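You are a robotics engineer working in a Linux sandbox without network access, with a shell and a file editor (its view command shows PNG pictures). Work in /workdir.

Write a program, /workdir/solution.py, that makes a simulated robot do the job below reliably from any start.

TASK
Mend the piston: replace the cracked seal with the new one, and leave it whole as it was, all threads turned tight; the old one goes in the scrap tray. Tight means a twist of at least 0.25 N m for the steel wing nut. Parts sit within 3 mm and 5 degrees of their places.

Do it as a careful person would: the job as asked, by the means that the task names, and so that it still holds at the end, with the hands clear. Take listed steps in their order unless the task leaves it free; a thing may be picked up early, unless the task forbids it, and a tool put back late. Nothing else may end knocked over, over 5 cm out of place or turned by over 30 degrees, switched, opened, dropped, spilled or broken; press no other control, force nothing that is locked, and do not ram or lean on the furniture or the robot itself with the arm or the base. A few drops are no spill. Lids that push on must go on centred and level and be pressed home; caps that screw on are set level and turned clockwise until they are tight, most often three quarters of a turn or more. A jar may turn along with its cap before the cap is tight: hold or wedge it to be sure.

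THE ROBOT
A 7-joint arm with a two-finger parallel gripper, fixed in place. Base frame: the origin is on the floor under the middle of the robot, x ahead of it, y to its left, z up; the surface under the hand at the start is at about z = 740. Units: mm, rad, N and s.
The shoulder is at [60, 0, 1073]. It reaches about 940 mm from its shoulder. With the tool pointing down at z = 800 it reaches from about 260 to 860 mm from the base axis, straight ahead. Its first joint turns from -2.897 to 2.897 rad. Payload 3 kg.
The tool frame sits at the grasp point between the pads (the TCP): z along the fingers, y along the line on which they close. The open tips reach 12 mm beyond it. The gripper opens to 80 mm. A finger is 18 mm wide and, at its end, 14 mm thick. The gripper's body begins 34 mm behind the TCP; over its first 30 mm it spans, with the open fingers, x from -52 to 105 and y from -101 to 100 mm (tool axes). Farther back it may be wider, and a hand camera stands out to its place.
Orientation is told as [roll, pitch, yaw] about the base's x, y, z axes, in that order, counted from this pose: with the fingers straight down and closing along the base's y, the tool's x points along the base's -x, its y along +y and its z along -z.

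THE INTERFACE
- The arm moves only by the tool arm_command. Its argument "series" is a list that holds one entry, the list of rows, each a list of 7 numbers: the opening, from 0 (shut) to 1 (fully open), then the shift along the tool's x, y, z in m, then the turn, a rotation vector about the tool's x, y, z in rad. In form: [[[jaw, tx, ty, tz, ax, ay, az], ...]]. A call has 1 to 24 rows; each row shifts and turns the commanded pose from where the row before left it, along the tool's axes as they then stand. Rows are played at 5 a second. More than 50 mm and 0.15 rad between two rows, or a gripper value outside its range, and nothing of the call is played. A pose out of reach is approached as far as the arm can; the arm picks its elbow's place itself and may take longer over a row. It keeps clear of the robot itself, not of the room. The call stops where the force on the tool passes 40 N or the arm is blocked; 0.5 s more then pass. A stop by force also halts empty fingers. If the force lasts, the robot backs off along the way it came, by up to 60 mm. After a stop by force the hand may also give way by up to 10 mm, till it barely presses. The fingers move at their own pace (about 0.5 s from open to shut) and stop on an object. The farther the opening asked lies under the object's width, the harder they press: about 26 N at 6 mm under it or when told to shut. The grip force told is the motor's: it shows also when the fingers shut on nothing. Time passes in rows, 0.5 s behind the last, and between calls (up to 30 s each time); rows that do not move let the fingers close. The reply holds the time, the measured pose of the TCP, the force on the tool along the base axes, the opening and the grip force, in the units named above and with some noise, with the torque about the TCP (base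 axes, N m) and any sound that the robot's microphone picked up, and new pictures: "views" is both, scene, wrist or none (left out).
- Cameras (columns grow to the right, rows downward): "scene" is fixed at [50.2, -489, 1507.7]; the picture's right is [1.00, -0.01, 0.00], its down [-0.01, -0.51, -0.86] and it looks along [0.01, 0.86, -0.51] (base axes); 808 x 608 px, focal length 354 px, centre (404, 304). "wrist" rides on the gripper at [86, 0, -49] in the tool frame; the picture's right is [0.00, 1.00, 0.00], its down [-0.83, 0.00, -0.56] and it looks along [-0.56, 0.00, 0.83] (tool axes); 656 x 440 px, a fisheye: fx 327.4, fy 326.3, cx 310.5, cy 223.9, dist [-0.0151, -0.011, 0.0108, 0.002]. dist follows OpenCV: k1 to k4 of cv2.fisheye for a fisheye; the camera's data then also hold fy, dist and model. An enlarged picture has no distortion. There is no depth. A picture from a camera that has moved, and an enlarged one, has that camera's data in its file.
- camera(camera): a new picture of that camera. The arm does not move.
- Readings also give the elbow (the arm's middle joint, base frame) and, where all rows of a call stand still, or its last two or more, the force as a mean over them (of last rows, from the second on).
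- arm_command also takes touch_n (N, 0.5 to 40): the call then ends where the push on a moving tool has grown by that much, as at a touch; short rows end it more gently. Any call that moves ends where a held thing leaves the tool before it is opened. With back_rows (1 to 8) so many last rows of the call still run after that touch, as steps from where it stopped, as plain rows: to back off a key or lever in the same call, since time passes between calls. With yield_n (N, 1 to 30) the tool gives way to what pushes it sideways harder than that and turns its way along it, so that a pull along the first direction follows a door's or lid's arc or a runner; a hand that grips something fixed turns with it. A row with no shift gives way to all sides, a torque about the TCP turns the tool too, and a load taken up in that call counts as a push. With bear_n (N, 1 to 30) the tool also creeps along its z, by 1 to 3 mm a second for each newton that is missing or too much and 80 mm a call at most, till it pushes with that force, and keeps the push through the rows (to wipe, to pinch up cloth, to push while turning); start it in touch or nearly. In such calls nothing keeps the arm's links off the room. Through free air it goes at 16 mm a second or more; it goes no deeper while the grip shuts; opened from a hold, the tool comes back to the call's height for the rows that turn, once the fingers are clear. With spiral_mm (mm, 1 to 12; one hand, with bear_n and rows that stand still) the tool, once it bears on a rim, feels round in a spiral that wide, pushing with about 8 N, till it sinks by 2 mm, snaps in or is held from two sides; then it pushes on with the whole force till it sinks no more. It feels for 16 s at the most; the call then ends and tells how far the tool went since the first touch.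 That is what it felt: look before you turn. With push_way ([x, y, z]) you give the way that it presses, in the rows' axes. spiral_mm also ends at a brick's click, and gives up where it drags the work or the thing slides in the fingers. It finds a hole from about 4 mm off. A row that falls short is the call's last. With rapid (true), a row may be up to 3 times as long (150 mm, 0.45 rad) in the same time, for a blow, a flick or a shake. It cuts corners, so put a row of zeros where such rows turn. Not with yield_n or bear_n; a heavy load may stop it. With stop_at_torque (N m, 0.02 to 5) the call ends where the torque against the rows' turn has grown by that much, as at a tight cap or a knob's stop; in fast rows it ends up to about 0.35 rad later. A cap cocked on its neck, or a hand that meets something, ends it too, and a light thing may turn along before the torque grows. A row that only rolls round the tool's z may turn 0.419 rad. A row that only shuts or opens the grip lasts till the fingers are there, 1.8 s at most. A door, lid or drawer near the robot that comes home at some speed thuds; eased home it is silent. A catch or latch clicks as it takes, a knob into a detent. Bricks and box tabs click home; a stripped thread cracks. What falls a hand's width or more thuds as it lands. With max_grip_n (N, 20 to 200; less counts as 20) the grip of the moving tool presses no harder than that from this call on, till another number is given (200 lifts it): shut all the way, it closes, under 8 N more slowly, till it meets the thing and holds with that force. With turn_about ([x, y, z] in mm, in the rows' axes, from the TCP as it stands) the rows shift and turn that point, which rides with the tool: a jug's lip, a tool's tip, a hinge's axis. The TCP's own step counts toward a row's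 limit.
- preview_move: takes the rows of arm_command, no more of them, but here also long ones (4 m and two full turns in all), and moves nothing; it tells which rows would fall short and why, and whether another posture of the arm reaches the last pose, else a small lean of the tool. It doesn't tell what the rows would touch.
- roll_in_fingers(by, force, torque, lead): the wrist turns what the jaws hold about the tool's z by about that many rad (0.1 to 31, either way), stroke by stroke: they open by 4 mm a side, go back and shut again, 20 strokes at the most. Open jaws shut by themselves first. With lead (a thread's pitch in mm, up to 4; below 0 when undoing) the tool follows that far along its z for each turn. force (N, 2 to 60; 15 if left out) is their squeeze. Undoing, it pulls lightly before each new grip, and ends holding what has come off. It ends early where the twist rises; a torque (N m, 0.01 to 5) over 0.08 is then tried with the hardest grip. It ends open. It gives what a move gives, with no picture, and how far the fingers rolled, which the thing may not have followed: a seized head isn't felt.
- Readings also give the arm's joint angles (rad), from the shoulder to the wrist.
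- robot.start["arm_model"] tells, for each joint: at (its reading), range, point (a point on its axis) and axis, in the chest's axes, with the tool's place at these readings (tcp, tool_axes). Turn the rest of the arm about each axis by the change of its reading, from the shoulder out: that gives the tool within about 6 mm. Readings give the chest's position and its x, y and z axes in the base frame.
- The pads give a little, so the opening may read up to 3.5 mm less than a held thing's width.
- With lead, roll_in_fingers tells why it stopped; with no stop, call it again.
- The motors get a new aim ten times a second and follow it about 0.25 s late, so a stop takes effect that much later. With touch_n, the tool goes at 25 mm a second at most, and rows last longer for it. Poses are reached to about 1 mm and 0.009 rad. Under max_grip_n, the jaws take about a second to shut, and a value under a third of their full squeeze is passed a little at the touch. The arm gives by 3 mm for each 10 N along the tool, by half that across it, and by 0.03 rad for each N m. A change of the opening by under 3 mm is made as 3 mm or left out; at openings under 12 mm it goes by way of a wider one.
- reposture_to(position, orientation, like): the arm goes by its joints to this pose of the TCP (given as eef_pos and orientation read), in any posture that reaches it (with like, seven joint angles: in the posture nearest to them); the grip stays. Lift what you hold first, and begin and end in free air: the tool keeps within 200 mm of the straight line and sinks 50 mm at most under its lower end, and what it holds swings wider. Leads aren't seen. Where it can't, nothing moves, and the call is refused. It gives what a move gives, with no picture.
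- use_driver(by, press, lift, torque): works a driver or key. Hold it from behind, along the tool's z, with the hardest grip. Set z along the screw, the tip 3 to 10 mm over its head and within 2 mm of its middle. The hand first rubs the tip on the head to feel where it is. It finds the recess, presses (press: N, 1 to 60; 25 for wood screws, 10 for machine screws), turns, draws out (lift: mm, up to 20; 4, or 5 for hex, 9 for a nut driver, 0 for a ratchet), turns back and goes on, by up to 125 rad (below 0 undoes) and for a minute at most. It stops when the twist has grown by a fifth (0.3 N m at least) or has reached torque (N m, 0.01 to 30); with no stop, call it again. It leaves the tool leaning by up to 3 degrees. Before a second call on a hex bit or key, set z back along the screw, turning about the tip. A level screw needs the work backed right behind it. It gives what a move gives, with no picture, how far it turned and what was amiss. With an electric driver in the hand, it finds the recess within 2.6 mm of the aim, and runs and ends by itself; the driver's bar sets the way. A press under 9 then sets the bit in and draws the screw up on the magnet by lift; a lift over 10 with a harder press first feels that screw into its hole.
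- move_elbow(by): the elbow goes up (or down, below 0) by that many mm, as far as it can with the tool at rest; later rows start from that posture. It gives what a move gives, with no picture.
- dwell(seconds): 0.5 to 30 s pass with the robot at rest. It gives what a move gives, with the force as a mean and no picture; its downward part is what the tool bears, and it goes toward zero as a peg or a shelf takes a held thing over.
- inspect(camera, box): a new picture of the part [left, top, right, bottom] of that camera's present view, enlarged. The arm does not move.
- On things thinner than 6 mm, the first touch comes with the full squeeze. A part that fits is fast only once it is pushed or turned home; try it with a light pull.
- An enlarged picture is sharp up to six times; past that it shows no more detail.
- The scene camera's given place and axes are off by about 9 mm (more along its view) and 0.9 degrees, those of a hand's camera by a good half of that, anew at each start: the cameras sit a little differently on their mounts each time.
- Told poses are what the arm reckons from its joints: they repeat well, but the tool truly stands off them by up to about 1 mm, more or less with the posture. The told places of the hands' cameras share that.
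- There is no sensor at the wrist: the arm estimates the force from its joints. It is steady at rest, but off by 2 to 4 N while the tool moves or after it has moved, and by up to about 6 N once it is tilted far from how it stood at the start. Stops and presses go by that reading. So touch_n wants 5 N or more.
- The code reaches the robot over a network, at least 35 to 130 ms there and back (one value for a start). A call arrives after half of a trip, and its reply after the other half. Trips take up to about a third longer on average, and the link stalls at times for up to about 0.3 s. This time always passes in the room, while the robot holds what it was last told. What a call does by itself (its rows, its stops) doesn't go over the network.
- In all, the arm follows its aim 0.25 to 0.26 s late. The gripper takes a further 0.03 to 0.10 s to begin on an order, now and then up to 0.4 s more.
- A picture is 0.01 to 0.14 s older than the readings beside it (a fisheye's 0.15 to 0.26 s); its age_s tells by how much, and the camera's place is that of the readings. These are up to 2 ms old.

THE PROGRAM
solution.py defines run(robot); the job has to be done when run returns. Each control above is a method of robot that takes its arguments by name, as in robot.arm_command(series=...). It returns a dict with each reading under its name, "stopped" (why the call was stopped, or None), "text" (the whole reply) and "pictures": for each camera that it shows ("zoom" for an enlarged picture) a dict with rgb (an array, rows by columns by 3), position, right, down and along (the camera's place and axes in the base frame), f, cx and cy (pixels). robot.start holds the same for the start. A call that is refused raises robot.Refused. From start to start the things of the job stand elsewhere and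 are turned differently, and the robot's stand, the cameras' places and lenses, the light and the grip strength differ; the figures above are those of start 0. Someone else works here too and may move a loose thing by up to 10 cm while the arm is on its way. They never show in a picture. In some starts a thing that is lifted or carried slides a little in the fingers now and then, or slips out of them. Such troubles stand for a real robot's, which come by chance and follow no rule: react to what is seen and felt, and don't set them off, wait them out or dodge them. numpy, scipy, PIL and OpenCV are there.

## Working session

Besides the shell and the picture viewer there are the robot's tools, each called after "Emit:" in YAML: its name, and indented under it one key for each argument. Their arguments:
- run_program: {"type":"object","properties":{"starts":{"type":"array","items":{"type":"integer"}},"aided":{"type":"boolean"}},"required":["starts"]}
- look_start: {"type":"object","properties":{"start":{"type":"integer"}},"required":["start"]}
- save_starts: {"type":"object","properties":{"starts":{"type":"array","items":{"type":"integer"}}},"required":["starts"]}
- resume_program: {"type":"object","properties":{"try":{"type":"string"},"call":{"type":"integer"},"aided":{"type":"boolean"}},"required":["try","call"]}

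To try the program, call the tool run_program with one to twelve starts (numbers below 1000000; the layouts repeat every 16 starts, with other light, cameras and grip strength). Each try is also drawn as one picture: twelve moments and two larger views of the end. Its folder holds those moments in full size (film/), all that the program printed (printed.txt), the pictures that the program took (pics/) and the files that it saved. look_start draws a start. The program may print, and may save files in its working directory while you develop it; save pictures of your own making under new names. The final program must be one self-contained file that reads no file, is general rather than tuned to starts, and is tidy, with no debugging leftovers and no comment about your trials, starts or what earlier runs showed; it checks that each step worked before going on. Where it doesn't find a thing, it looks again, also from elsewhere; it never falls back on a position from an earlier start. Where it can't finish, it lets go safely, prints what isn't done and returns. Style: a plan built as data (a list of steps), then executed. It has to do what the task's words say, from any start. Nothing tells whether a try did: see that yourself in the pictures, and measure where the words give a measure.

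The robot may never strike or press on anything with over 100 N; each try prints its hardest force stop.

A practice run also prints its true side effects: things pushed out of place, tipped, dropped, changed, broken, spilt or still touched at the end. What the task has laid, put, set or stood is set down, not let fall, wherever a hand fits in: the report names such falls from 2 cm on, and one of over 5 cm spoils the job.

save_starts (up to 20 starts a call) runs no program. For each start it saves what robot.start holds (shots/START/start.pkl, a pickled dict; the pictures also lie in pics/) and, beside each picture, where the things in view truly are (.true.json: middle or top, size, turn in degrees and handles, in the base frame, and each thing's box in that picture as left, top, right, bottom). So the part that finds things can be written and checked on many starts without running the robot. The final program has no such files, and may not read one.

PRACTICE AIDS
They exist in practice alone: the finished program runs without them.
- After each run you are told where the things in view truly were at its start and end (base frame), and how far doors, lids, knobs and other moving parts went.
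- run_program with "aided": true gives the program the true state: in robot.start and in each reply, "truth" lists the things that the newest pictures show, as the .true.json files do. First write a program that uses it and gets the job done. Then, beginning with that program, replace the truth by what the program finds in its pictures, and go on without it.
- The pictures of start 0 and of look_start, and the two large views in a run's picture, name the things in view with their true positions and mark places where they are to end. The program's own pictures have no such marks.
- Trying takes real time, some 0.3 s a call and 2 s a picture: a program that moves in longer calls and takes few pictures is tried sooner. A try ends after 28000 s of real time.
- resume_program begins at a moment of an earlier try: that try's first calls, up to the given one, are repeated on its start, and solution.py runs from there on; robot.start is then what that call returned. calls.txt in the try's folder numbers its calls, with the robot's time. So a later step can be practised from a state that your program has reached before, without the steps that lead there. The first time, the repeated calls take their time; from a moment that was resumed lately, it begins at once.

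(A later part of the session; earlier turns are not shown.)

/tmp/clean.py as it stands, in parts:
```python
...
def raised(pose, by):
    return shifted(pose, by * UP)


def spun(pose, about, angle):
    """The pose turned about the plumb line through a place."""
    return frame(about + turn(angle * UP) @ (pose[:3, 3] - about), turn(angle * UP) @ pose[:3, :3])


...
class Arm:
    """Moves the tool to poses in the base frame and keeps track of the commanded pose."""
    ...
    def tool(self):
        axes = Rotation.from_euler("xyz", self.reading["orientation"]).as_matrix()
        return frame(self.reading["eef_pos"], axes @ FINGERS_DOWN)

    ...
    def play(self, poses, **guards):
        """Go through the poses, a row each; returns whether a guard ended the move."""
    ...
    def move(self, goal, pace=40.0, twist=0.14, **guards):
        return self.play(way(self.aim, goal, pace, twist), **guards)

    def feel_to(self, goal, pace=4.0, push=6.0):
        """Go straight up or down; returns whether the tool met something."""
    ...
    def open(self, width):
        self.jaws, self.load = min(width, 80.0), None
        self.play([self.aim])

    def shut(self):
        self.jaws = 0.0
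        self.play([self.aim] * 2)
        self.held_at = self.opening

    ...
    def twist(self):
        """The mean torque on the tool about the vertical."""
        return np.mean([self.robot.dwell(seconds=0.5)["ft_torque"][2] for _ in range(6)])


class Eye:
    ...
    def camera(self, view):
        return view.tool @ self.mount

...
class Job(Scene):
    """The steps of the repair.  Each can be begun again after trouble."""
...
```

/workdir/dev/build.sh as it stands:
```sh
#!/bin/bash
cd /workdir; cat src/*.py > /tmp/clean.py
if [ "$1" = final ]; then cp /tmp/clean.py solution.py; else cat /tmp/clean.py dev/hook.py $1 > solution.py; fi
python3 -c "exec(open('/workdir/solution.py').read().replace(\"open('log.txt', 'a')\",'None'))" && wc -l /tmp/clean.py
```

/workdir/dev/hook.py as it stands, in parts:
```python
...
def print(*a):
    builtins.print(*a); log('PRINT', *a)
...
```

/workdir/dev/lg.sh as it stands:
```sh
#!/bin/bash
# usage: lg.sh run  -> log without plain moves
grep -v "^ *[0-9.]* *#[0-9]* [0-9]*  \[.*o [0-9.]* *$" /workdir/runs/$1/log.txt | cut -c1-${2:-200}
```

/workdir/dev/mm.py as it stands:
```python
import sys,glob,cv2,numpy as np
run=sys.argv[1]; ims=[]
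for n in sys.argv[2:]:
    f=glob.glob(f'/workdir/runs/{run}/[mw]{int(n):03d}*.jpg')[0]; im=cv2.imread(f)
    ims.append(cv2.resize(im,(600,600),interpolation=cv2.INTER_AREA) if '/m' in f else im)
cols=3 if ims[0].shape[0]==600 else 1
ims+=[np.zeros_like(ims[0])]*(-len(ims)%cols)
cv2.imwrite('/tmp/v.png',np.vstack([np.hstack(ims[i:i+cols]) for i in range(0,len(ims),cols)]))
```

```bash
cd /workdir; for r in 014_start13 014_start15; do dev/lg.sh $r 190 | grep -v "TRUE\|#" | grep -B12 -A6 -m1 "Trouble"; echo; done; awk '/touch_n.: 8/{c++} c>=2' runs/014_start11/log.txt | head -50 | cut -c1-220
```

```text
 173.4 set_down 
 182.2   match 028_nut [ 604.47 -364.37  740.18] yaw -34.3 tilt 0.0 share 0.86 moved [ 0.32 -0.16 -0.09] cpu 0.7
 182.2 === STEP set_aside follower
 182.2 take_off follower
 190.8   match 029_follower [ 779.99 -200.49  819.77] yaw 89.8 tilt 0.2 share 0.95 moved [ 0.4  -0.13 -0.5 ] cpu 0.4
 190.8 grasp follower  
 201.9   match 030_follower [-0.39  0.01 28.67] yaw 74.8 tilt 179.6 share 0.91 moved [15.9   0.01  4.88] cpu 0.5
 201.9   check_grip [-0.39  0.01 28.67] axis [  -5.37   -5.27 -999.97]
 201.9   free_spot [ 552.   -124.    740.27]
 205.9   wide 31 [ 551.2 -124.3  939.4]
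 205.9 bring_over 
 205.9   roomiest [ 551.5  -123.73  768.93] [-0.25 -0.01 -0.    0.  ] room 0.0
 205.9 PRINT Trouble: the hand does not fit in where the follower is to go.
 205.9 recover 
 209.1   match 032_follower [-0.45  0.06 28.76] yaw 75.6 tilt 179.5 share 0.93 moved [16.06  0.05  5.33] cpu 0.5
 209.1   check_grip [-0.45  0.06 28.76] axis [  -6.96   -6.36 -999.96]
 209.1   free_spot [ 552.   -124.    740.27]
 212.6   wide 33 [ 551.4 -124.2  939.2]
 212.6 bring_over 

 271.4   match 042_cup [836.32 237.51 741.14] yaw -4.5 tilt 0.0 share 0.92 moved [-0.23 -0.1   0.6 ] cpu 0.7
 271.4   roomiest [836.32 237.51 761.58] [ 0.3   0.05 -0.17  0.  ] room 30.0
 277.5   match 043_cup [836.35 237.01 740.62] yaw 1.1 tilt 0.0 share 0.91 moved [ 0.02 -0.5  -0.52] cpu 0.4
 277.5 grasp new seal  
 288.2   match 044_cup [ 3.05 -0.06 19.22] yaw -163.8 tilt 169.5 share 0.82 moved [11.75 -0.06  1.  ] cpu 0.7
 288.2   check_grip [ 3.05 -0.06 19.22] axis [-181.51   -1.17 -983.39]
 288.2   match 045_cup [ 3.02 -0.07 19.24] yaw -165.8 tilt 169.6 share 0.84 moved [11.35 -0.01  1.65] cpu 0.7
 288.2   check_grip [ 3.02 -0.07 19.24] axis [-181.3    -1.02 -983.43]
 288.2   free_spot [560.   140.   740.54]
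 293.7   wide 46 [560.1 139.2 939.4]
 293.7 bring_over 
 293.7   roomiest [560.53 140.05 760.  ] [ 3.41 -0.05  0.18  0.  ] room 1.6
 293.7 PRINT Trouble: the hand does not fit in where the new seal is to go.
 293.7 recover 
 295.7 seated new seal
 295.7 put_on new seal
 296.7   match 047_cup [ 2.91 -0.02 19.3 ] yaw -163.9 tilt 169.6 share 0.85 moved [11.28  0.05  1.72] cpu 0.7
 296.7   check_grip [ 2.91 -0.02 19.3 ] axis [-180.48   -1.95 -983.58]
 296.7   match 048_cup [ 2.97 -0.01 19.27] yaw -162.4 tilt 169.6 share 0.86 moved [11.46  0.01  1.7 ] cpu 0.8

 157.3       #105 8 {'touch_n': 8} [680.0, -100.0, 872.3] [-0.002, 0.005, 1.564] F [0.5, 0.5, 1.0] Tz 0.02 o 21.2 ['stopped in row 4: the force on the tool changed by as much as was asked; the commanded pose now lies on 
 158.8       #106 1 {'touch_n': 6.0} [680.0, -100.0, 872.3] [0.0, 0.007, 1.557] F [3.0, 1.6, 0.8] Tz 0.0 o 21.2 
 159.6       #107 1  [679.1, -99.8, 873.2] [0.0, 0.007, 1.557] F [-0.4, 1.5, 0.9] Tz 0.03 o 66.1 
 162.0   match 024_nut [ 679.89 -100.49  858.16] yaw -91.2 tilt 0.0 share 0.80 moved [ 0.04  0.07 -0.19] cpu 0.4
 162.0       #110 9  [679.4, -101.0, 872.9] [-0.004, -0.002, -1.599] F [0.0, -0.8, -0.8] Tz -0.07 o 66.1 
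 165.0       #111 2  [679.8, -101.1, 873.1] [-0.004, -0.002, -1.592] F [1.9, -0.5, -0.6] Tz 0.02 o 21.2 
 166.4       TRUE steel wing nut [680.0, -100.0, 873.0] -91.0 0
 166.4       #112 8  [679.8, -99.7, 873.9] [-0.002, 0.005, 1.552] F [4.4, 0.3, -0.5] Tz -0.15 o 21.2 
 168.8       #113 7 {'touch_n': 8} [679.8, -99.7, 873.9] [0.0, 0.005, 1.552] F [-0.2, -0.4, -0.5] Tz -0.1 o 21.2 ['stopped in row 5: the force on the tool changed by as much as was asked; the commanded pose now lies on t
 170.3       #114 1 {'touch_n': 6.0} [679.8, -99.7, 873.9] [0.0, 0.005, 1.552] F [1.9, 0.1, 0.8] Tz -0.1 o 21.2 
 171.2       #115 1  [679.2, -100.7, 873.0] [0.0, 0.005, 1.552] F [-1.5, -0.5, -0.2] Tz -0.03 o 66.2 
 173.4   match 025_nut [ 679.8  -100.49  859.17] yaw 88.6 tilt 0.0 share 0.79 moved [-0.05  0.07  0.26] cpu 0.5
 173.4       #118 9  [679.8, -100.6, 873.8] [-0.002, -0.004, -1.599] F [-0.5, -0.4, 0.0] Tz 0.16 o 66.2 
 176.4       #119 2  [679.9, -100.5, 873.6] [-0.002, -0.004, -1.595] F [0.2, -0.1, 0.2] Tz 0.02 o 21.2 
 177.9       TRUE steel wing nut [680.0, -100.0, 873.0] 89.0 1
 177.9       #120 8  [679.7, -100.2, 873.9] [0.002, 0.009, 1.55] F [0.6, -0.5, 0.0] Tz 0.07 o 21.2 
 180.1       TRUE steel wing nut [680.0, -100.0, 883.0] 89.0 1
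 180.1       #121 7 {'touch_n': 8} [679.5, -99.8, 883.5] [0.002, 0.007, 1.546] F [-1.0, -0.6, -1.8] Tz -0.16 o 21.2 
 182.2       TRUE steel wing nut [680.0, -100.0, 904.0] 89.0 3
 182.2       #122 2  [679.2, -99.7, 919.4] [0.003, 0.007, 1.548] F [0.4, -0.7, -1.1] Tz -0.17 o 22.1 
 183.2       TRUE steel wing nut [680.0, -100.0, 873.0] 88.0 0
 184.3 PRINT Trouble: the wing nut slipped out of the fingers.
 184.3 recover 
 184.3       #124 1  [679.4, -99.7, 919.5] [0.002, 0.007, 1.546] F [0.4, -0.7, -0.7] Tz -0.16 o 25.0 
 185.4       #125 1  [679.4, -99.7, 919.5] [0.002, 0.007, 1.546] F [0.3, -0.7, -0.7] Tz -0.16 o 79.9 
 186.4       #126 13  [679.5, -100.3, 930.4] [-0.004, 0.0, -0.162] F [-0.9, 0.0, 0.1] Tz 0.11 o 79.9 
 190.8   match 026_nut [ 679.82 -100.57  858.89] yaw 88.4 tilt 0.0 share 0.81 moved [-0.03 -0.01 18.91] cpu 0.8
 190.8 take_off wing nut
 190.8 unscrew
 190.8       #129 1  [679.4, -100.2, 930.4] [-0.003, 0.002, -0.159] F [-1.0, 0.0, 0.2] Tz 0.1 o 65.9 
 193.9   match 027_nut [ 679.83 -100.53  858.96] yaw 88.0 tilt 0.0 share 0.77 moved [-0.02  0.02  0.06] cpu 0.5
 193.9       #132 11  [679.8, -100.1, 921.0] [-0.002, -0.002, -1.606] F [0.2, -1.0, 0.1] Tz -0.01 o 65.9 
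 197.5       #133 1  [679.7, -100.1, 915.2] [-0.002, -0.002, -1.602] F [0.6, -0.8, 0.4] Tz 0.05 o 65.9 
 198.3 grasp wing nut  
 198.3       #134 1  [679.6, -100.0, 915.3] [-0.002, -0.002, -1.602] F [0.5, -0.8, 0.4] Tz 0.05 o 65.9 
 199.2       #135 3  [680.0, -99.6, 905.3] [-0.002, -0.002, -1.602] F [-0.5, -1.2, 0.9] Tz 0.09 o 65.9 
 200.4       #136 9 {'touch_n': 8} [679.8, -101.1, 872.9] [-0.002, -0.002, -1.602] F [-0.8, -0.5, 1.1] Tz 0.15 o 65.9 
 202.9       #137 2  [680.1, -101.2, 873.0] [-0.001, -0.002, -1.604] F [1.3, -0.4, 0.7] Tz 0.15 o 21.2 
 204.1       TRUE steel wing nut [680.0, -100.0, 873.0] 90.0 0
 204.1       #138 8  [672.6, -91.5, 872.2] [-0.005, 0.007, -0.204] F [0.8, 5.5, -1.2] Tz -0.15 o 34.0 ['stops so far: 1, the hardest at 40 N', 'stopped in row 6: the force on the tool passed its limit at 40 N (the readin
 206.6 PRINT Trouble: the arm fell short of its aim (stopped in row 6: the force on the tool passed its limit at 40 N (the readings are from after the stop); the commanded pose is now the measured one).
 206.6 recover 
 206.6       #139 1  [672.6, -91.4, 872.3] [-0.009, 0.007, -0.206] F [-0.2, 0.3, -1.3] Tz -0.08 o 59.0 ['stops so far: 1, the hardest at 40 N']
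 208.0       #140 2  [672.0, -93.1, 920.5] [-0.003, -0.002, -0.206] F [-0.5, -0.5, 0.1] Tz -0.16 o 59.0 ['stops so far: 1, the hardest at 40 N']
 209.0 take_off wing nut
 209.0 unscrew
 209.0       #141 1  [672.1, -93.1, 920.7] [-0.003, -0.002, -0.206] F [-0.6, -0.5, 0.2] Tz -0.14 o 66.1 ['stops so far: 1, the hardest at 40 N']
 209.9       #142 1  [678.8, -101.9, 920.7] [0.002, -0.009, -0.166] F [-1.6, -0.5, 0.4] Tz -0.05 o 66.1 ['stops so far: 1, the hardest at 40 N']
 211.8   match 028_nut [ 679.81 -100.55  858.94] yaw 90.5 tilt 0.0 share 0.76 moved [-0.04  0.01 -0.02] cpu 0.5
 211.8       #145 11  [679.3, -102.5, 920.6] [0.007, 0.004, -1.573] F [0.2, 0.3, -0.5] Tz -0.08 o 66.1 ['stops so far: 1, the hardest at 40 N']
```

```bash
cd /workdir; awk '/#145 /{f=1} f' runs/014_start11/log.txt | grep -v "  \[.*o 6[56]" | cut -c1-260 | head -60; python3 dev/mm.py 014_start11 25 26 27 28 29 30
```

```text
 216.2 grasp wing nut  
 220.3       #151 8 {'touch_n': 8} [680.2, -100.1, 873.3] [-0.001, 0.002, -1.559] F [-1.2, -0.1, 0.7] Tz 0.12 o 66.1 ['stops so far: 1, the hardest at 40 N']
 222.5       #152 2  [679.9, -100.1, 873.5] [-0.001, 0.002, -1.559] F [-3.0, -0.1, 0.8] Tz 0.1 o 21.2 ['stops so far: 1, the hardest at 40 N']
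 224.0       #153 8  [676.0, -91.6, 872.8] [-0.007, 0.007, -0.375] F [0.5, 5.5, -0.3] Tz -0.41 o 33.1 ['stops so far: 2, the hardest at 40 N', 'stopped in row 5: the force on the tool passed its limit at 40 N (the readings are from after the stop); the c']
 226.3 PRINT Trouble: the arm fell short of its aim (stopped in row 5: the force on the tool passed its limit at 40 N (the readings are from after the stop); the commanded pose is now the measured one).
 226.3 recover 
 226.3       #154 1  [675.7, -93.4, 873.2] [-0.002, 0.0, -0.374] F [-0.9, 0.4, 0.3] Tz 0.1 o 58.1 ['stops so far: 2, the hardest at 40 N']
 227.3       #155 2  [675.3, -93.4, 920.3] [-0.002, 0.0, -0.375] F [-0.6, -0.6, -1.2] Tz -0.07 o 58.1 ['stops so far: 2, the hardest at 40 N']
 228.4 take_off wing nut
 228.4 unscrew
 231.6   match 029_nut [ 679.8  -100.52  859.03] yaw 90.5 tilt 0.0 share 0.78 moved [-0.05  0.03  0.09] cpu 0.4
 236.0 grasp wing nut  
 240.1       #166 8 {'touch_n': 8} [679.4, -101.1, 873.6] [0.0, 0.005, -1.56] F [-0.2, -1.2, -0.3] Tz 0.12 o 66.1 ['stops so far: 2, the hardest at 40 N']
 242.3       #167 2  [679.9, -100.7, 873.8] [0.002, 0.005, -1.56] F [2.0, -1.1, -0.3] Tz 0.1 o 21.2 ['stops so far: 2, the hardest at 40 N']
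 243.8       #168 8  [664.1, -100.4, 871.0] [-0.002, 0.014, 0.0] F [-4.3, -1.5, 1.3] Tz -0.05 o 15.5 ['stops so far: 3, the hardest at 44 N', 'stopped in row 6: the force on the tool passed its limit at 44 N (the readings are from after the stop); the c']
 246.1 PRINT Trouble: the arm fell short of its aim (stopped in row 6: the force on the tool passed its limit at 44 N (the readings are from after the stop); the commanded pose is now the measured one).
 246.1 recover 
 246.1       #169 1  [663.4, -99.3, 872.2] [-0.002, 0.012, -0.002] F [-1.0, -0.5, 0.8] Tz -0.08 o 40.1 ['stops so far: 3, the hardest at 44 N']
 247.1       #170 2  [663.3, -99.4, 921.3] [0.0, 0.012, -0.003] F [-0.8, 0.8, -0.9] Tz 0.15 o 40.1 ['stops so far: 3, the hardest at 44 N']
 248.2 take_off wing nut
 248.2 unscrew
 251.4   match 030_nut [ 679.87 -100.33  859.01] yaw 90.2 tilt 0.0 share 0.74 moved [ 0.02  0.22 -0.01] cpu 0.4
 255.7 grasp wing nut  
 259.9       #181 8 {'touch_n': 8} [679.9, -100.6, 873.3] [-0.004, 0.002, -1.564] F [-1.0, -0.3, 1.6] Tz 0.07 o 66.2 ['stops so far: 3, the hardest at 44 N']
 262.1       #182 2  [679.8, -100.6, 873.5] [-0.004, 0.002, -1.564] F [-1.6, -0.4, 1.6] Tz 0.07 o 21.2 ['stops so far: 3, the hardest at 44 N']
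 263.8       #183 8  [676.3, -91.7, 873.1] [0.005, 0.01, -0.373] F [-1.0, 4.6, -0.5] Tz -0.87 o 33.5 ['stops so far: 4, the hardest at 44 N', 'stopped in row 6: the force on the tool passed its limit at 40 N (the readings are from after the stop); the c']
 266.2 PRINT Trouble: the arm fell short of its aim (stopped in row 6: the force on the tool passed its limit at 40 N (the readings are from after the stop); the commanded pose is now the measured one).
 266.2 recover 
 266.2       #184 1  [676.3, -92.0, 873.4] [0.008, 0.003, -0.351] F [-0.4, -1.9, -0.6] Tz -0.11 o 58.3 ['stops so far: 4, the hardest at 44 N']
 267.2       #185 2  [675.6, -92.0, 919.9] [0.01, 0.005, -0.351] F [-1.1, -1.3, -1.4] Tz -0.09 o 58.3 ['stops so far: 4, the hardest at 44 N']
 268.3 take_off wing nut
 268.3 unscrew
 271.2   match 031_nut [ 679.82 -100.31  859.05] yaw 90.6 tilt 0.0 share 0.77 moved [-0.03  0.25  0.04] cpu 0.5
 275.4 grasp wing nut  
 277.4       #194 9 {'touch_n': 8} [680.1, -100.8, 872.9] [0.0, -0.002, -1.557] F [1.2, -0.4, 2.1] Tz -0.02 o 66.4 ['stops so far: 4, the hardest at 44 N']
 279.9       #195 2  [680.1, -100.7, 872.8] [0.0, -0.002, -1.557] F [1.4, -0.4, 2.2] Tz -0.03 o 21.2 ['stops so far: 4, the hardest at 44 N']
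 281.3       TRUE steel wing nut [680.0, -100.0, 873.0] 88.0 0
 281.3       #196 8  [674.6, -90.9, 872.8] [-0.003, 0.0, -0.333] F [0.3, 4.7, -0.4] Tz -0.13 o 33.7 ['stops so far: 5, the hardest at 44 N', 'stopped in row 6: the force on the tool passed its limit at 40 N (the readings are from after the stop); the c']
 283.9 PRINT Trouble: the arm fell short of its aim (stopped in row 6: the force on the tool passed its limit at 40 N (the readings are from after the stop); the commanded pose is now the measured one).
 283.9 === STEP g 
 283.9 recover 
 283.9       #197 1  [674.6, -90.9, 872.8] [-0.007, 0.0, -0.332] F [-0.3, -0.5, -0.7] Tz -0.08 o 58.5 ['stops so far: 5, the hardest at 44 N']
 285.4       #198 2  [674.0, -92.7, 919.9] [0.005, -0.002, -0.34] F [-0.2, -0.3, 1.6] Tz 0.06 o 58.5 ['stops so far: 5, the hardest at 44 N']
 286.4 === STEP let_go
 286.4 PRINT Not done: undo the wing nut and set it aside; take off the follower and set it aside; put the cracked seal in the scrap tray; put the new seal on the rod; put the follower back; put the wing nut back; turn the wing nut tight; check the piston; che
 286.4 END
```

View /tmp/v.png

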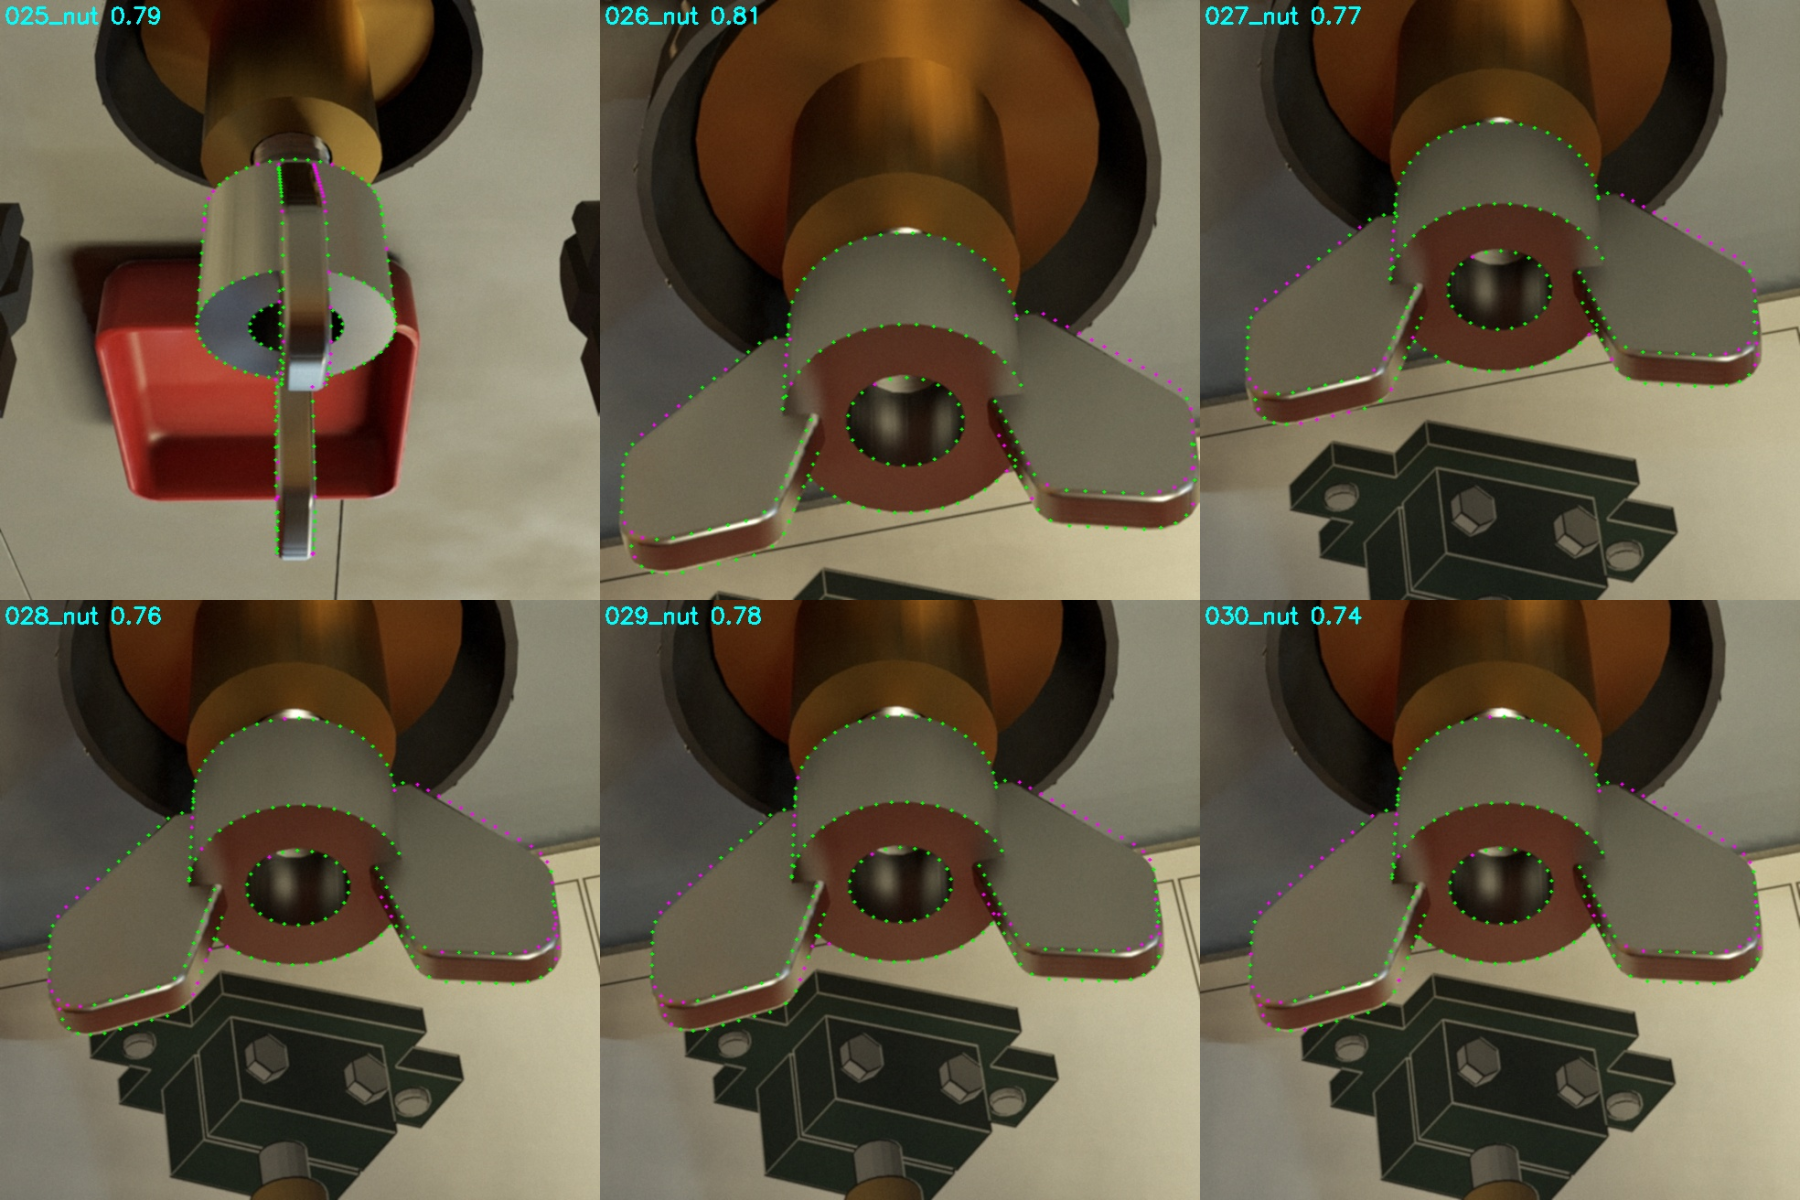

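```bash
cd /workdir; cat > dev/x_nut.py <<'E'

def _run(robot):
    robot.start=dict(robot.start); robot.start['pictures']=robot.camera(camera='wrist')['pictures']
    job=Job(Arm(robot)); arm=job.arm
    arm.jaws=0; arm.play([arm.aim]); start=arm.aim; c=start[:3,3]
    print('pull', arm.feel_to(raised(start,11),1.5,8), arm.tool[:3,3]); arm.feel_to(start)
    print('pull 15', arm.feel_to(raised(start,11),1.5,15), arm.tool[:3,3]); arm.feel_to(start)
    print('ccw', arm.move(spun(start,c,0.5),twist=0.1,stop_at_torque=0.4), arm.twist())
    arm.open(66); arm.move(start); arm.shut()
    for a in (0.3,0.6):
        print('cw', arm.move(spun(start,c,-a),twist=0.1), arm.twist())
        print('ccw', arm.move(spun(start,c,0.4),twist=0.1,stop_at_torque=0.4), arm.twist())
        s=arm.aim
        r=arm.feel_to(raised(s,11),1.5,8); print('pull', r, arm.tool[:3,3])
        if not r: return
        arm.feel_to(s); arm.open(66); arm.move(start); arm.shut()
E
dev/build.sh dev/x_nut.py
```

```text
1336 /tmp/clean.py
```

Emit:
resume_program:
  try: "014_start11"
  call: 137
  aided: true

```text
start 11: the program ran to its end; ended at 246 s after 31 calls; force stops 0; side effects: piston nut is still touched; picture: runs/015_start11/film.png
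truly, at the start (base frame, mm): backing plate middle [680.0, -100.0, 813.0], turned -90.0 degrees; new seal middle [491.0, -164.0, 749.0], turned 74.0 degrees; brass follower middle [680.0, -100.0, 835.0], turned -90.0 degrees; steel wing nut middle [680.0, -100.0, 864.0], turned -90.0 degrees; cracked seal middle [680.0, -100.0, 825.0], turned -90.0 degrees; scrap tray top [690.0, 150.0, 744.0], turned -90.0 degrees
truly, at the end (base frame, mm): backing plate middle [680.0, -100.0, 813.0], turned -90.0 degrees; new seal middle [491.0, -164.0, 749.0], turned 74.0 degrees; brass follower middle [680.0, -100.0, 835.0], turned -90.0 degrees; steel wing nut middle [679.0, -100.0, 884.0], turned 118.0 degrees; cracked seal middle [680.0, -100.0, 825.0], turned -90.0 degrees; scrap tray top [690.0, 150.0, 744.0], turned -90.0 degrees; leaflet middle [906.0, -142.0, 873.0], turned -85.0 degrees; scrap tray middle [690.0, 150.0, 754.0], turned -90.0 degrees
pull False [ 679.8 -101.2  884.2]
pull 15 False [ 679.5 -101.6  884.8]
ccw False -0.14500000000000002
cw False -0.06666666666666667
ccw False -0.12
pull False [ 679.5 -101.1  884.6]
```

```bash
cd /workdir; cut -c1-200 runs/015_start11/log.txt | head -30; for r in 014_start10 014_start8; do dev/lg.sh $r 250 | grep -B14 -A3 "did not go down" | head -64; done
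```

```text
   0.0       TRUE backing plate [680.0, -100.0, 813.0] -90.0 0
   0.0       TRUE new seal [491.0, -164.0, 749.0] 74.0 0
   0.0       TRUE brass follower [680.0, -100.0, 835.0] -90.0 0
   0.0       TRUE steel wing nut [680.0, -100.0, 873.0] 88.0 0
   0.0       TRUE cracked seal [680.0, -100.0, 825.0] -90.0 0
   0.0       TRUE leaflet [906.0, -142.0, 873.0] -85.0 0
   0.0       TRUE scrap tray [690.0, 150.0, 754.0] -90.0 0
 204.1       #2 1  [679.9, -101.3, 873.2] [-0.002, -0.002, -1.604] F [1.4, -0.3, 0.7] Tz 0.14 o 21.2 
 205.1       TRUE steel wing nut [680.0, -100.0, 884.0] 94.0 0
 205.1       #3 8 {'touch_n': 8} [679.8, -101.2, 884.2] [-0.002, -0.002, -1.603] F [-0.3, -0.8, 0.0] Tz -0.07 o 21.1 
 207.3 PRINT pull False [ 679.8 -101.2  884.2]
 207.3       TRUE steel wing nut [680.0, -100.0, 873.0] 94.0 0
 207.3       #4 3 {'touch_n': 6.0} [679.8, -101.3, 873.8] [-0.002, -0.002, -1.603] F [0.2, -1.3, 1.7] Tz 0.1 o 21.1 ['stopped in row 3: the force on the tool changed by as much as was asked; the comma
 208.9       TRUE steel wing nut [680.0, -101.0, 884.0] 94.0 0
 208.9       #5 7 {'touch_n': 15} [679.5, -101.6, 884.8] [-0.002, -0.002, -1.603] F [0.4, -1.3, -0.9] Tz -0.18 o 21.1 
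 210.9 PRINT pull 15 False [ 679.5 -101.6  884.8]
 210.9       TRUE steel wing nut [680.0, -100.0, 873.0] 94.0 0
 210.9       #6 3 {'touch_n': 6.0} [679.8, -101.5, 874.1] [-0.002, -0.002, -1.603] F [0.8, -0.9, 0.0] Tz 0.13 o 21.1 ['stopped in row 3: the force on the tool changed by as much as was asked; the comm
 212.4       TRUE steel wing nut [680.0, -100.0, 873.0] 96.0 0
 212.4       #7 6 {'stop_at_torque': 0.4} [680.1, -101.2, 874.2] [-0.002, -0.005, -1.108] F [3.4, -0.3, -0.1] Tz -0.16 o 19.8 
 215.5   twist -0.15
 215.5 PRINT ccw False -0.14500000000000002
 215.5       #14 1  [679.4, -101.1, 873.6] [-0.006, -0.003, -1.105] F [-0.4, -0.9, 0.5] Tz -0.13 o 66.1 
 223.6       #15 4  [679.4, -101.3, 873.8] [-0.003, -0.002, -1.611] F [-0.2, -1.1, 0.3] Tz 0.01 o 66.1 
 225.0       #16 2  [679.9, -101.3, 874.0] [-0.004, -0.002, -1.607] F [2.1, -1.0, 0.6] Tz 0.04 o 21.1 
 226.5       TRUE steel wing nut [680.0, -100.0, 873.0] 79.0 0
 226.5       #17 4  [679.7, -101.3, 874.0] [-0.004, -0.004, -1.904] F [-0.5, -1.6, 1.3] Tz -0.03 o 21.1 
 227.9   twist -0.07
 227.9 PRINT cw False -0.06666666666666667
 227.9       TRUE steel wing nut [680.0, -100.0, 873.0] 118.0 0
 410.6   roomiest [656.97 303.66 934.36] [ 0.47 -0.17  0.31  0.  ] room 30.0
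 410.6       TRUE brass follower [657.0, 303.0, 918.0] 13.0 0
 413.6       TRUE brass follower [657.0, 304.0, 919.0] 13.0 0
 414.6   match 068_rod [655.38 302.95 815.29] yaw 135.0 tilt 0.0 share 0.77 moved [-1.7  -0.72  0.  ] cpu 0.2
 414.6       TRUE brass follower [655.0, 303.0, 895.0] 13.0 0
 415.7       TRUE brass follower [655.0, 303.0, 885.0] 13.0 0
 416.9       TRUE brass follower [655.0, 303.0, 896.0] 12.0 0
 417.6       TRUE brass follower [655.0, 303.0, 886.0] 12.0 0
 418.8       TRUE brass follower [654.0, 303.0, 895.0] 13.0 0
 419.6       TRUE brass follower [656.0, 303.0, 885.0] 13.0 0
 421.8   match 069_follower [-10.92   0.11  29.11] yaw -157.5 tilt 159.6 share 0.91 moved [14.52 -0.01 11.25] cpu 0.5
 421.8   check_grip [-10.92   0.11  29.11] axis [ 348.08   -5.61 -937.45]
 421.8       TRUE brass follower [656.0, 303.0, 879.0] 13.0 0
 421.8       #322 18 {'touch_n': 6.0} [655.5, 303.3, 893.9] [-0.011, 0.354, 0.473] F [-0.4, -0.8, 2.0] Tz 0.07 o 23.0 ['stopped in row 5: the force on the tool changed by as much as was asked; the commanded pose now lies on the ro']
 423.9 PRINT Trouble: the follower did not go down the rod.
 423.9 recover 
 423.9       TRUE brass follower [655.0, 303.0, 904.0] 13.0 0
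 424.9       TRUE brass follower [621.0, 291.0, 925.0] 57.0 21
--
 469.6       TRUE brass follower [654.0, 302.0, 895.0] 12.0 0
 470.5       TRUE brass follower [654.0, 303.0, 885.0] 12.0 0
 471.6       TRUE brass follower [655.0, 301.0, 895.0] 11.0 0
 472.4       TRUE brass follower [655.0, 301.0, 885.0] 11.0 0
 473.6       TRUE brass follower [654.0, 302.0, 895.0] 12.0 0
 474.4       TRUE brass follower [655.0, 303.0, 886.0] 12.0 0
 476.6   match 079_follower [-8.81 -0.03 30.02] yaw -140.0 tilt 163.1 share 0.92 moved [15.38 -0.02 10.22] cpu 0.5
 476.6   check_grip [-8.81 -0.03 30.02] axis [ 290.91    0.51 -956.75]
 476.6       TRUE brass follower [654.0, 302.0, 895.0] 12.0 0
 478.0       TRUE brass follower [654.0, 302.0, 886.0] 12.0 0
 480.2   match 080_follower [-8.81 -0.02 30.01] yaw -140.3 tilt 163.1 share 0.89 moved [15.41  0.   10.21] cpu 0.5
 480.2   check_grip [-8.81 -0.02 30.01] axis [ 291.3     0.44 -956.63]
 480.2       TRUE brass follower [654.0, 302.0, 879.0] 12.0 0
 480.2       #373 18 {'touch_n': 6.0} [654.9, 302.1, 893.9] [0.002, 0.293, 0.474] F [-1.3, -0.3, 0.5] Tz 0.1 o 22.7 ['stopped in row 5: the force on the tool changed by as much as was asked; the commanded pose now lies on the ro']
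 482.4 PRINT Trouble: the follower did not go down the rod.
 482.4 recover 
 482.4       TRUE brass follower [654.0, 302.0, 904.0] 12.0 0
 483.4       TRUE brass follower [620.0, 287.0, 924.0] 56.0 17
--
 547.7       TRUE brass follower [418.0, 293.0, 902.0] 17.0 0
 548.8   match 093_follower [-8.97 -0.01 31.87] yaw -145.5 tilt 166.0 share 0.92 moved [14.51 -0.01 12.11] cpu 0.5
 548.8   check_grip [-8.97 -0.01 31.87] axis [ 242.44   -0.35 -970.17]
 548.8   roomiest [653.67 301.83 936.38] [ 0.47 -0.11  0.22  0.  ] room 30.0
 548.8       TRUE brass follower [655.0, 302.0, 915.0] 5.0 0
 551.8       TRUE brass follower [654.0, 302.0, 915.0] 5.0 0
 552.8   match 094_rod [654.75 302.66 815.29] yaw 135.0 tilt 0.0 share 0.70 moved [0.2 0.4 0. ] cpu 0.2
 552.8       TRUE brass follower [655.0, 303.0, 891.0] 5.0 0
 553.9       TRUE brass follower [655.0, 303.0, 881.0] 5.0 0
 555.1       TRUE brass follower [655.0, 303.0, 880.0] 5.0 0
 556.2   match 095_follower [-10.2    0.01  35.69] yaw -145.8 tilt 165.5 share 0.91 moved [15.2   0.01 14.45] cpu 0.5
 556.2   check_grip [-10.2    0.01  35.69] axis [ 250.91   -0.1  -968.01]
 556.2       TRUE brass follower [655.0, 303.0, 879.0] 5.0 0
 556.2       #439 17 {'touch_n': 6.0} [654.2, 302.2, 899.7] [-0.002, 0.253, 0.474] F [-1.7, 0.1, 1.9] Tz 0.06 o 22.0 ['stopped in row 3: the force on the tool changed by as much as was asked; the commanded pose now lies on the ro']
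 558.0 PRINT Trouble: the follower did not go down the rod.
 558.0 recover 
 558.0       TRUE brass follower [654.0, 302.0, 898.0] 5.0 0
 558.8       TRUE brass follower [621.0, 289.0, 919.0] 49.0 15
--
 599.0       TRUE brass follower [655.0, 303.0, 913.0] 5.0 1
 600.1   match 104_rod [655.99 303.45 815.29] yaw 135.0 tilt 0.0 share 0.71 moved [1.24 0.79 0.  ] cpu 0.2
 600.1       TRUE brass follower [657.0, 304.0, 890.0] 5.0 1
 601.1       TRUE brass follower [656.0, 304.0, 880.0] 5.0 1
 602.3       TRUE brass follower [656.0, 304.0, 889.0] 4.0 1
 603.1       TRUE brass follower [656.0, 303.0, 880.0] 4.0 1
 605.3   match 105_follower [-8.56 -0.01 34.92] yaw -145.2 tilt 165.7 share 0.93 moved [13.66  0.12 14.34] cpu 0.5
 374.6   roomiest [727.94 375.66 933.08] [ 0.51 -0.   -0.    0.  ] room 30.0
 374.6       TRUE brass follower [728.0, 376.0, 919.0] -66.0 0
 378.0       TRUE brass follower [728.0, 376.0, 919.0] -67.0 0
 379.0   match 061_rod [729.48 376.16 816.3 ] yaw 135.1 tilt 0.0 share 0.66 moved [1.66 0.58 0.  ] cpu 0.2
 379.0       TRUE brass follower [730.0, 377.0, 894.0] -67.0 0
 380.3       TRUE brass follower [730.0, 377.0, 885.0] -67.0 0
 381.4       TRUE brass follower [729.0, 375.0, 896.0] -67.0 0
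 382.2       TRUE brass follower [729.0, 375.0, 886.0] -67.0 0
 383.4       TRUE brass follower [730.0, 375.0, 895.0] -67.0 0
 384.1       TRUE brass follower [730.0, 375.0, 885.0] -67.0 0
 386.4   match 062_follower [ 0.23  0.05 28.75] yaw -105.3 tilt 179.9 share 0.89 moved [16.3  -0.    4.88] cpu 0.5
 386.4   check_grip [ 0.23  0.05 28.75] axis [   -1.99    -1.7  -1000.  ]
 386.4       TRUE brass follower [730.0, 375.0, 879.0] -67.0 0
 386.4       #289 19 {'touch_n': 6.0} [729.6, 376.0, 892.9] [-0.003, -0.002, 0.513] F [-0.4, 0.0, -1.1] Tz 0.11 o 23.6 ['stopped in row 4: the force on the tool changed by as much as was asked; the commanded pose now lies on the ro']
 388.4 PRINT Trouble: the follower did not go down the rod.
 388.4 recover 
 388.4       TRUE brass follower [729.0, 375.0, 906.0] -67.0 0
 389.3       TRUE brass follower [694.0, 355.0, 926.0] -21.0 0
--
 391.1 put_on follower
 391.1       TRUE brass follower [695.0, 355.0, 926.0] -21.0 0
 392.1   match 063_follower [ 0.37  0.08 28.81] yaw -104.8 tilt 179.4 share 0.92 moved [16.42  0.03  4.95] cpu 0.5
 392.1   check_grip [ 0.37  0.08 28.81] axis [  -9.55   -3.08 -999.95]
 392.1   roomiest [729.56 376.21 933.11] [ 0.51  0.   -0.01  0.  ] room 30.0
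 392.1       TRUE brass follower [730.0, 375.0, 918.0] -67.0 0
 394.5       TRUE brass follower [730.0, 375.0, 919.0] -67.0 0
 395.6   match 064_rod [729.49 376.21 816.3 ] yaw 135.1 tilt 0.0 share 0.67 moved [0.01 0.06 0.  ] cpu 0.2
 395.6       TRUE brass follower [730.0, 376.0, 896.0] -67.0 0
 396.6       TRUE brass follower [730.0, 375.0, 885.0] -67.0 0
 398.9   match 065_follower [ 0.4   0.06 28.76] yaw -104.7 tilt 179.5 share 0.90 moved [16.36 -0.02  4.77] cpu 0.4
 398.9   check_grip [ 0.4   0.06 28.76] axis [  -8.31   -2.27 -999.96]
 398.9       TRUE brass follower [729.0, 375.0, 878.0] -67.0 1
 398.9       #301 18 {'touch_n': 6.0} [729.6, 376.2, 891.8] [-0.004, -0.01, 0.519] F [0.9, 1.3, -1.2] Tz 0.07 o 23.6 ['stopped in row 4: the force on the tool changed by as much as was asked; the commanded pose now lies on the ro']
 400.9 PRINT Trouble: the follower did not go down the rod.
 400.9 recover 
 400.9       TRUE brass follower [730.0, 375.0, 907.0] -67.0 1
 401.8       TRUE brass follower [695.0, 355.0, 926.0] -22.0 1
```

```bash
cd /workdir; for r in 012_start2 013_start0 013_start1 013_start6 013_start12 014_start4 014_start8 014_start10; do echo $r; grep -m1 "TRUE backing" runs/$r/log.txt; grep "align_on \|_rod \[" runs/$r/log.txt | cut -c1-140; done; python3 - <<'E'
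import cv2,glob,numpy as np
fs=sorted(glob.glob('/workdir/runs/014_start8/m*rod.jpg'))[:2]+sorted(glob.glob('/workdir/runs/014_start8/m*rod.jpg'))[-2:]+sorted(glob.glob('/workdir/runs/014_start10/m*rod.jpg'))[:2]
ims=[cv2.resize(cv2.imread(f),(600,600)) for f in fs]
cv2.imwrite('/tmp/v.png',np.vstack([np.hstack(ims[:3]),np.hstack(ims[3:])]))
E
```

```text
012_start2
   0.0       TRUE backing plate [693.0, 269.0, 813.0] -45.0 0
  27.7   align_on [ 83.19  -2.53 -47.61   4.31  -6.06  19.65] [693.12 268.31 816.07] yaw 134.1 tilt 0.0
 307.3   match 046_rod [693.07 268.42 816.07] yaw 134.1 tilt 0.0 share 0.82 moved [-0.06  0.11  0.  ] cpu 0.2
 363.6   match 054_rod [693.02 268.36 816.07] yaw 134.1 tilt 0.0 share 0.72 moved [-0.04 -0.07  0.  ] cpu 0.2
 407.9   match 060_rod [693.4  268.58 816.07] yaw 134.1 tilt 0.0 share 0.72 moved [0.37 0.23 0.  ] cpu 0.2
013_start0
   0.0       TRUE backing plate [622.0, 481.0, 813.0] -45.0 0
  20.9   align_on [ 84.69 -11.02 -50.44  -2.56  -4.75   1.21] [621.31 481.25 814.85] yaw 135.0 tilt 0.0
 312.5   match 048_rod [621.45 481.59 814.85] yaw 135.0 tilt 0.0 share 0.73 moved [0.14 0.35 0.  ] cpu 0.2
 349.9   match 054_rod [621.45 481.36 814.85] yaw 135.0 tilt 0.0 share 0.84 moved [ 0.01 -0.24  0.  ] cpu 0.2
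 386.7   match 060_rod [621.36 481.36 814.85] yaw 135.0 tilt 0.0 share 0.77 moved [-0.1   0.01  0.  ] cpu 0.2
013_start1
   0.0       TRUE backing plate [622.0, 410.0, 813.0] -45.0 0
  22.3   align_on [ 78.18   2.15 -41.7    0.83  12.81 -13.81] [622.97 410.97 816.59] yaw 135.3 tilt 0.0
 309.5   match 046_rod [623.05 410.88 816.59] yaw 135.3 tilt 0.0 share 0.81 moved [ 0.09 -0.09  0.  ] cpu 0.2
 351.4   match 052_rod [623.15 411.12 816.59] yaw 135.3 tilt 0.0 share 0.81 moved [0.09 0.24 0.  ] cpu 0.2
 414.1   match 064_rod [623.38 410.49 816.59] yaw 135.3 tilt 0.0 share 0.56 moved [ 0.23 -0.63  0.  ] cpu 0.2
013_start6
   0.0       TRUE backing plate [693.0, 269.0, 813.0] -45.0 0
  23.0   align_on [ 86.15   3.7  -48.99   0.75   1.06  15.68] [692.91 268.67 816.31] yaw 134.3 tilt 0.0
 317.4   match 047_rod [692.94 268.66 816.31] yaw 134.3 tilt 0.0 share 0.84 moved [ 0.03 -0.01  0.  ] cpu 0.2
 450.5   match 070_rod [693.   268.47 816.31] yaw 134.3 tilt 0.0 share 0.72 moved [ 0.06 -0.19  0.  ] cpu 0.2
 486.4   match 076_rod [692.83 268.79 816.31] yaw 134.3 tilt 0.0 share 0.71 moved [-0.17  0.32  0.  ] cpu 0.2
013_start12
   0.0       TRUE backing plate [658.0, 304.0, 813.0] -45.0 0
  21.9   align_on [ 78.76  -0.75 -46.36   0.25  -3.26 -13.34] [657.84 304.38 816.17] yaw 135.2 tilt 0.0
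 316.0   match 051_rod [656.9  303.89 816.17] yaw 135.2 tilt 0.0 share 0.73 moved [-0.94 -0.49  0.  ] cpu 0.2
 351.6   match 057_rod [658.1  304.38 816.17] yaw 135.2 tilt 0.0 share 0.74 moved [1.19 0.5  0.  ] cpu 0.2
 393.3   match 063_rod [658.07 304.31 816.17] yaw 135.2 tilt 0.0 share 0.71 moved [-0.02 -0.07  0.  ] cpu 0.2
014_start4
   0.0       TRUE backing plate [658.0, 445.0, 813.0] -45.0 0
  23.8   align_on [ 89.66   7.35 -49.97   3.01  -3.86  -6.7 ] [658.05 445.22 817.13] yaw 134.8 tilt 0.0
 334.1   match 052_rod [658.09 445.07 817.13] yaw 134.8 tilt 0.0 share 0.84 moved [ 0.04 -0.14  0.  ] cpu 0.2
 428.8   match 067_rod [658.27 444.76 817.13] yaw 134.8 tilt 0.0 share 0.91 moved [ 0.17 -0.31  0.  ] cpu 0.2
 480.8   match 073_rod [658.02 445.06 817.13] yaw 134.8 tilt 0.0 share 0.72 moved [-0.24  0.3   0.  ] cpu 0.2
014_start8
   0.0       TRUE backing plate [728.0, 375.0, 813.0] -45.0 0
  25.8   align_on [ 86.06  -0.32 -51.79   2.4    4.41   2.34] [727.58 375.64 816.3 ] yaw 135.1 tilt 0.0
 319.1   match 050_rod [727.82 375.58 816.3 ] yaw 135.1 tilt 0.0 share 0.73 moved [ 0.24 -0.06  0.  ] cpu 0.2
 379.0   match 061_rod [729.48 376.16 816.3 ] yaw 135.1 tilt 0.0 share 0.66 moved [1.66 0.58 0.  ] cpu 0.2
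 395.6   match 064_rod [729.49 376.21 816.3 ] yaw 135.1 tilt 0.0 share 0.67 moved [0.01 0.06 0.  ] cpu 0.2
 408.3   match 067_rod [727.65 375.77 816.3 ] yaw 135.1 tilt 0.0 share 0.72 moved [-1.84 -0.45  0.  ] cpu 0.2
 452.2   match 073_rod [727.96 375.51 816.3 ] yaw 135.1 tilt 0.0 share 0.66 moved [ 0.31 -0.25  0.  ] cpu 0.2
014_start10
   0.0       TRUE backing plate [658.0, 304.0, 813.0] -45.0 0
  22.5   align_on [ 86.41  -0.99 -49.78   0.53  12.04  -7.97] [657.09 303.64 815.29] yaw 135.0 tilt 0.0
 341.2   match 055_rod [657.08 303.67 815.29] yaw 135.0 tilt 0.0 share 0.77 moved [-0.01  0.03  0.  ] cpu 0.2
 414.6   match 068_rod [655.38 302.95 815.29] yaw 135.0 tilt 0.0 share 0.77 moved [-1.7  -0.72  0.  ] cpu 0.2
 467.2   match 078_rod [654.55 302.26 815.29] yaw 135.0 tilt 0.0 share 0.73 moved [-0.83 -0.69  0.  ] cpu 0.2
 552.8   match 094_rod [654.75 302.66 815.29] yaw 135.0 tilt 0.0 share 0.70 moved [0.2 0.4 0. ] cpu 0.2
 600.1   match 104_rod [655.99 303.45 815.29] yaw 135.0 tilt 0.0 share 0.71 moved [1.24 0.79 0.  ] cpu 0.2
 657.0   match 115_rod [655.96 303.67 815.29] yaw 135.0 tilt 0.0 share 0.76 moved [-0.03  0.22  0.  ] cpu 0.2
 696.1   match 121_rod [657.08 303.96 815.29] yaw 135.0 tilt 0.0 share 0.73 moved [1.11 0.29 0.  ] cpu 0.2
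```

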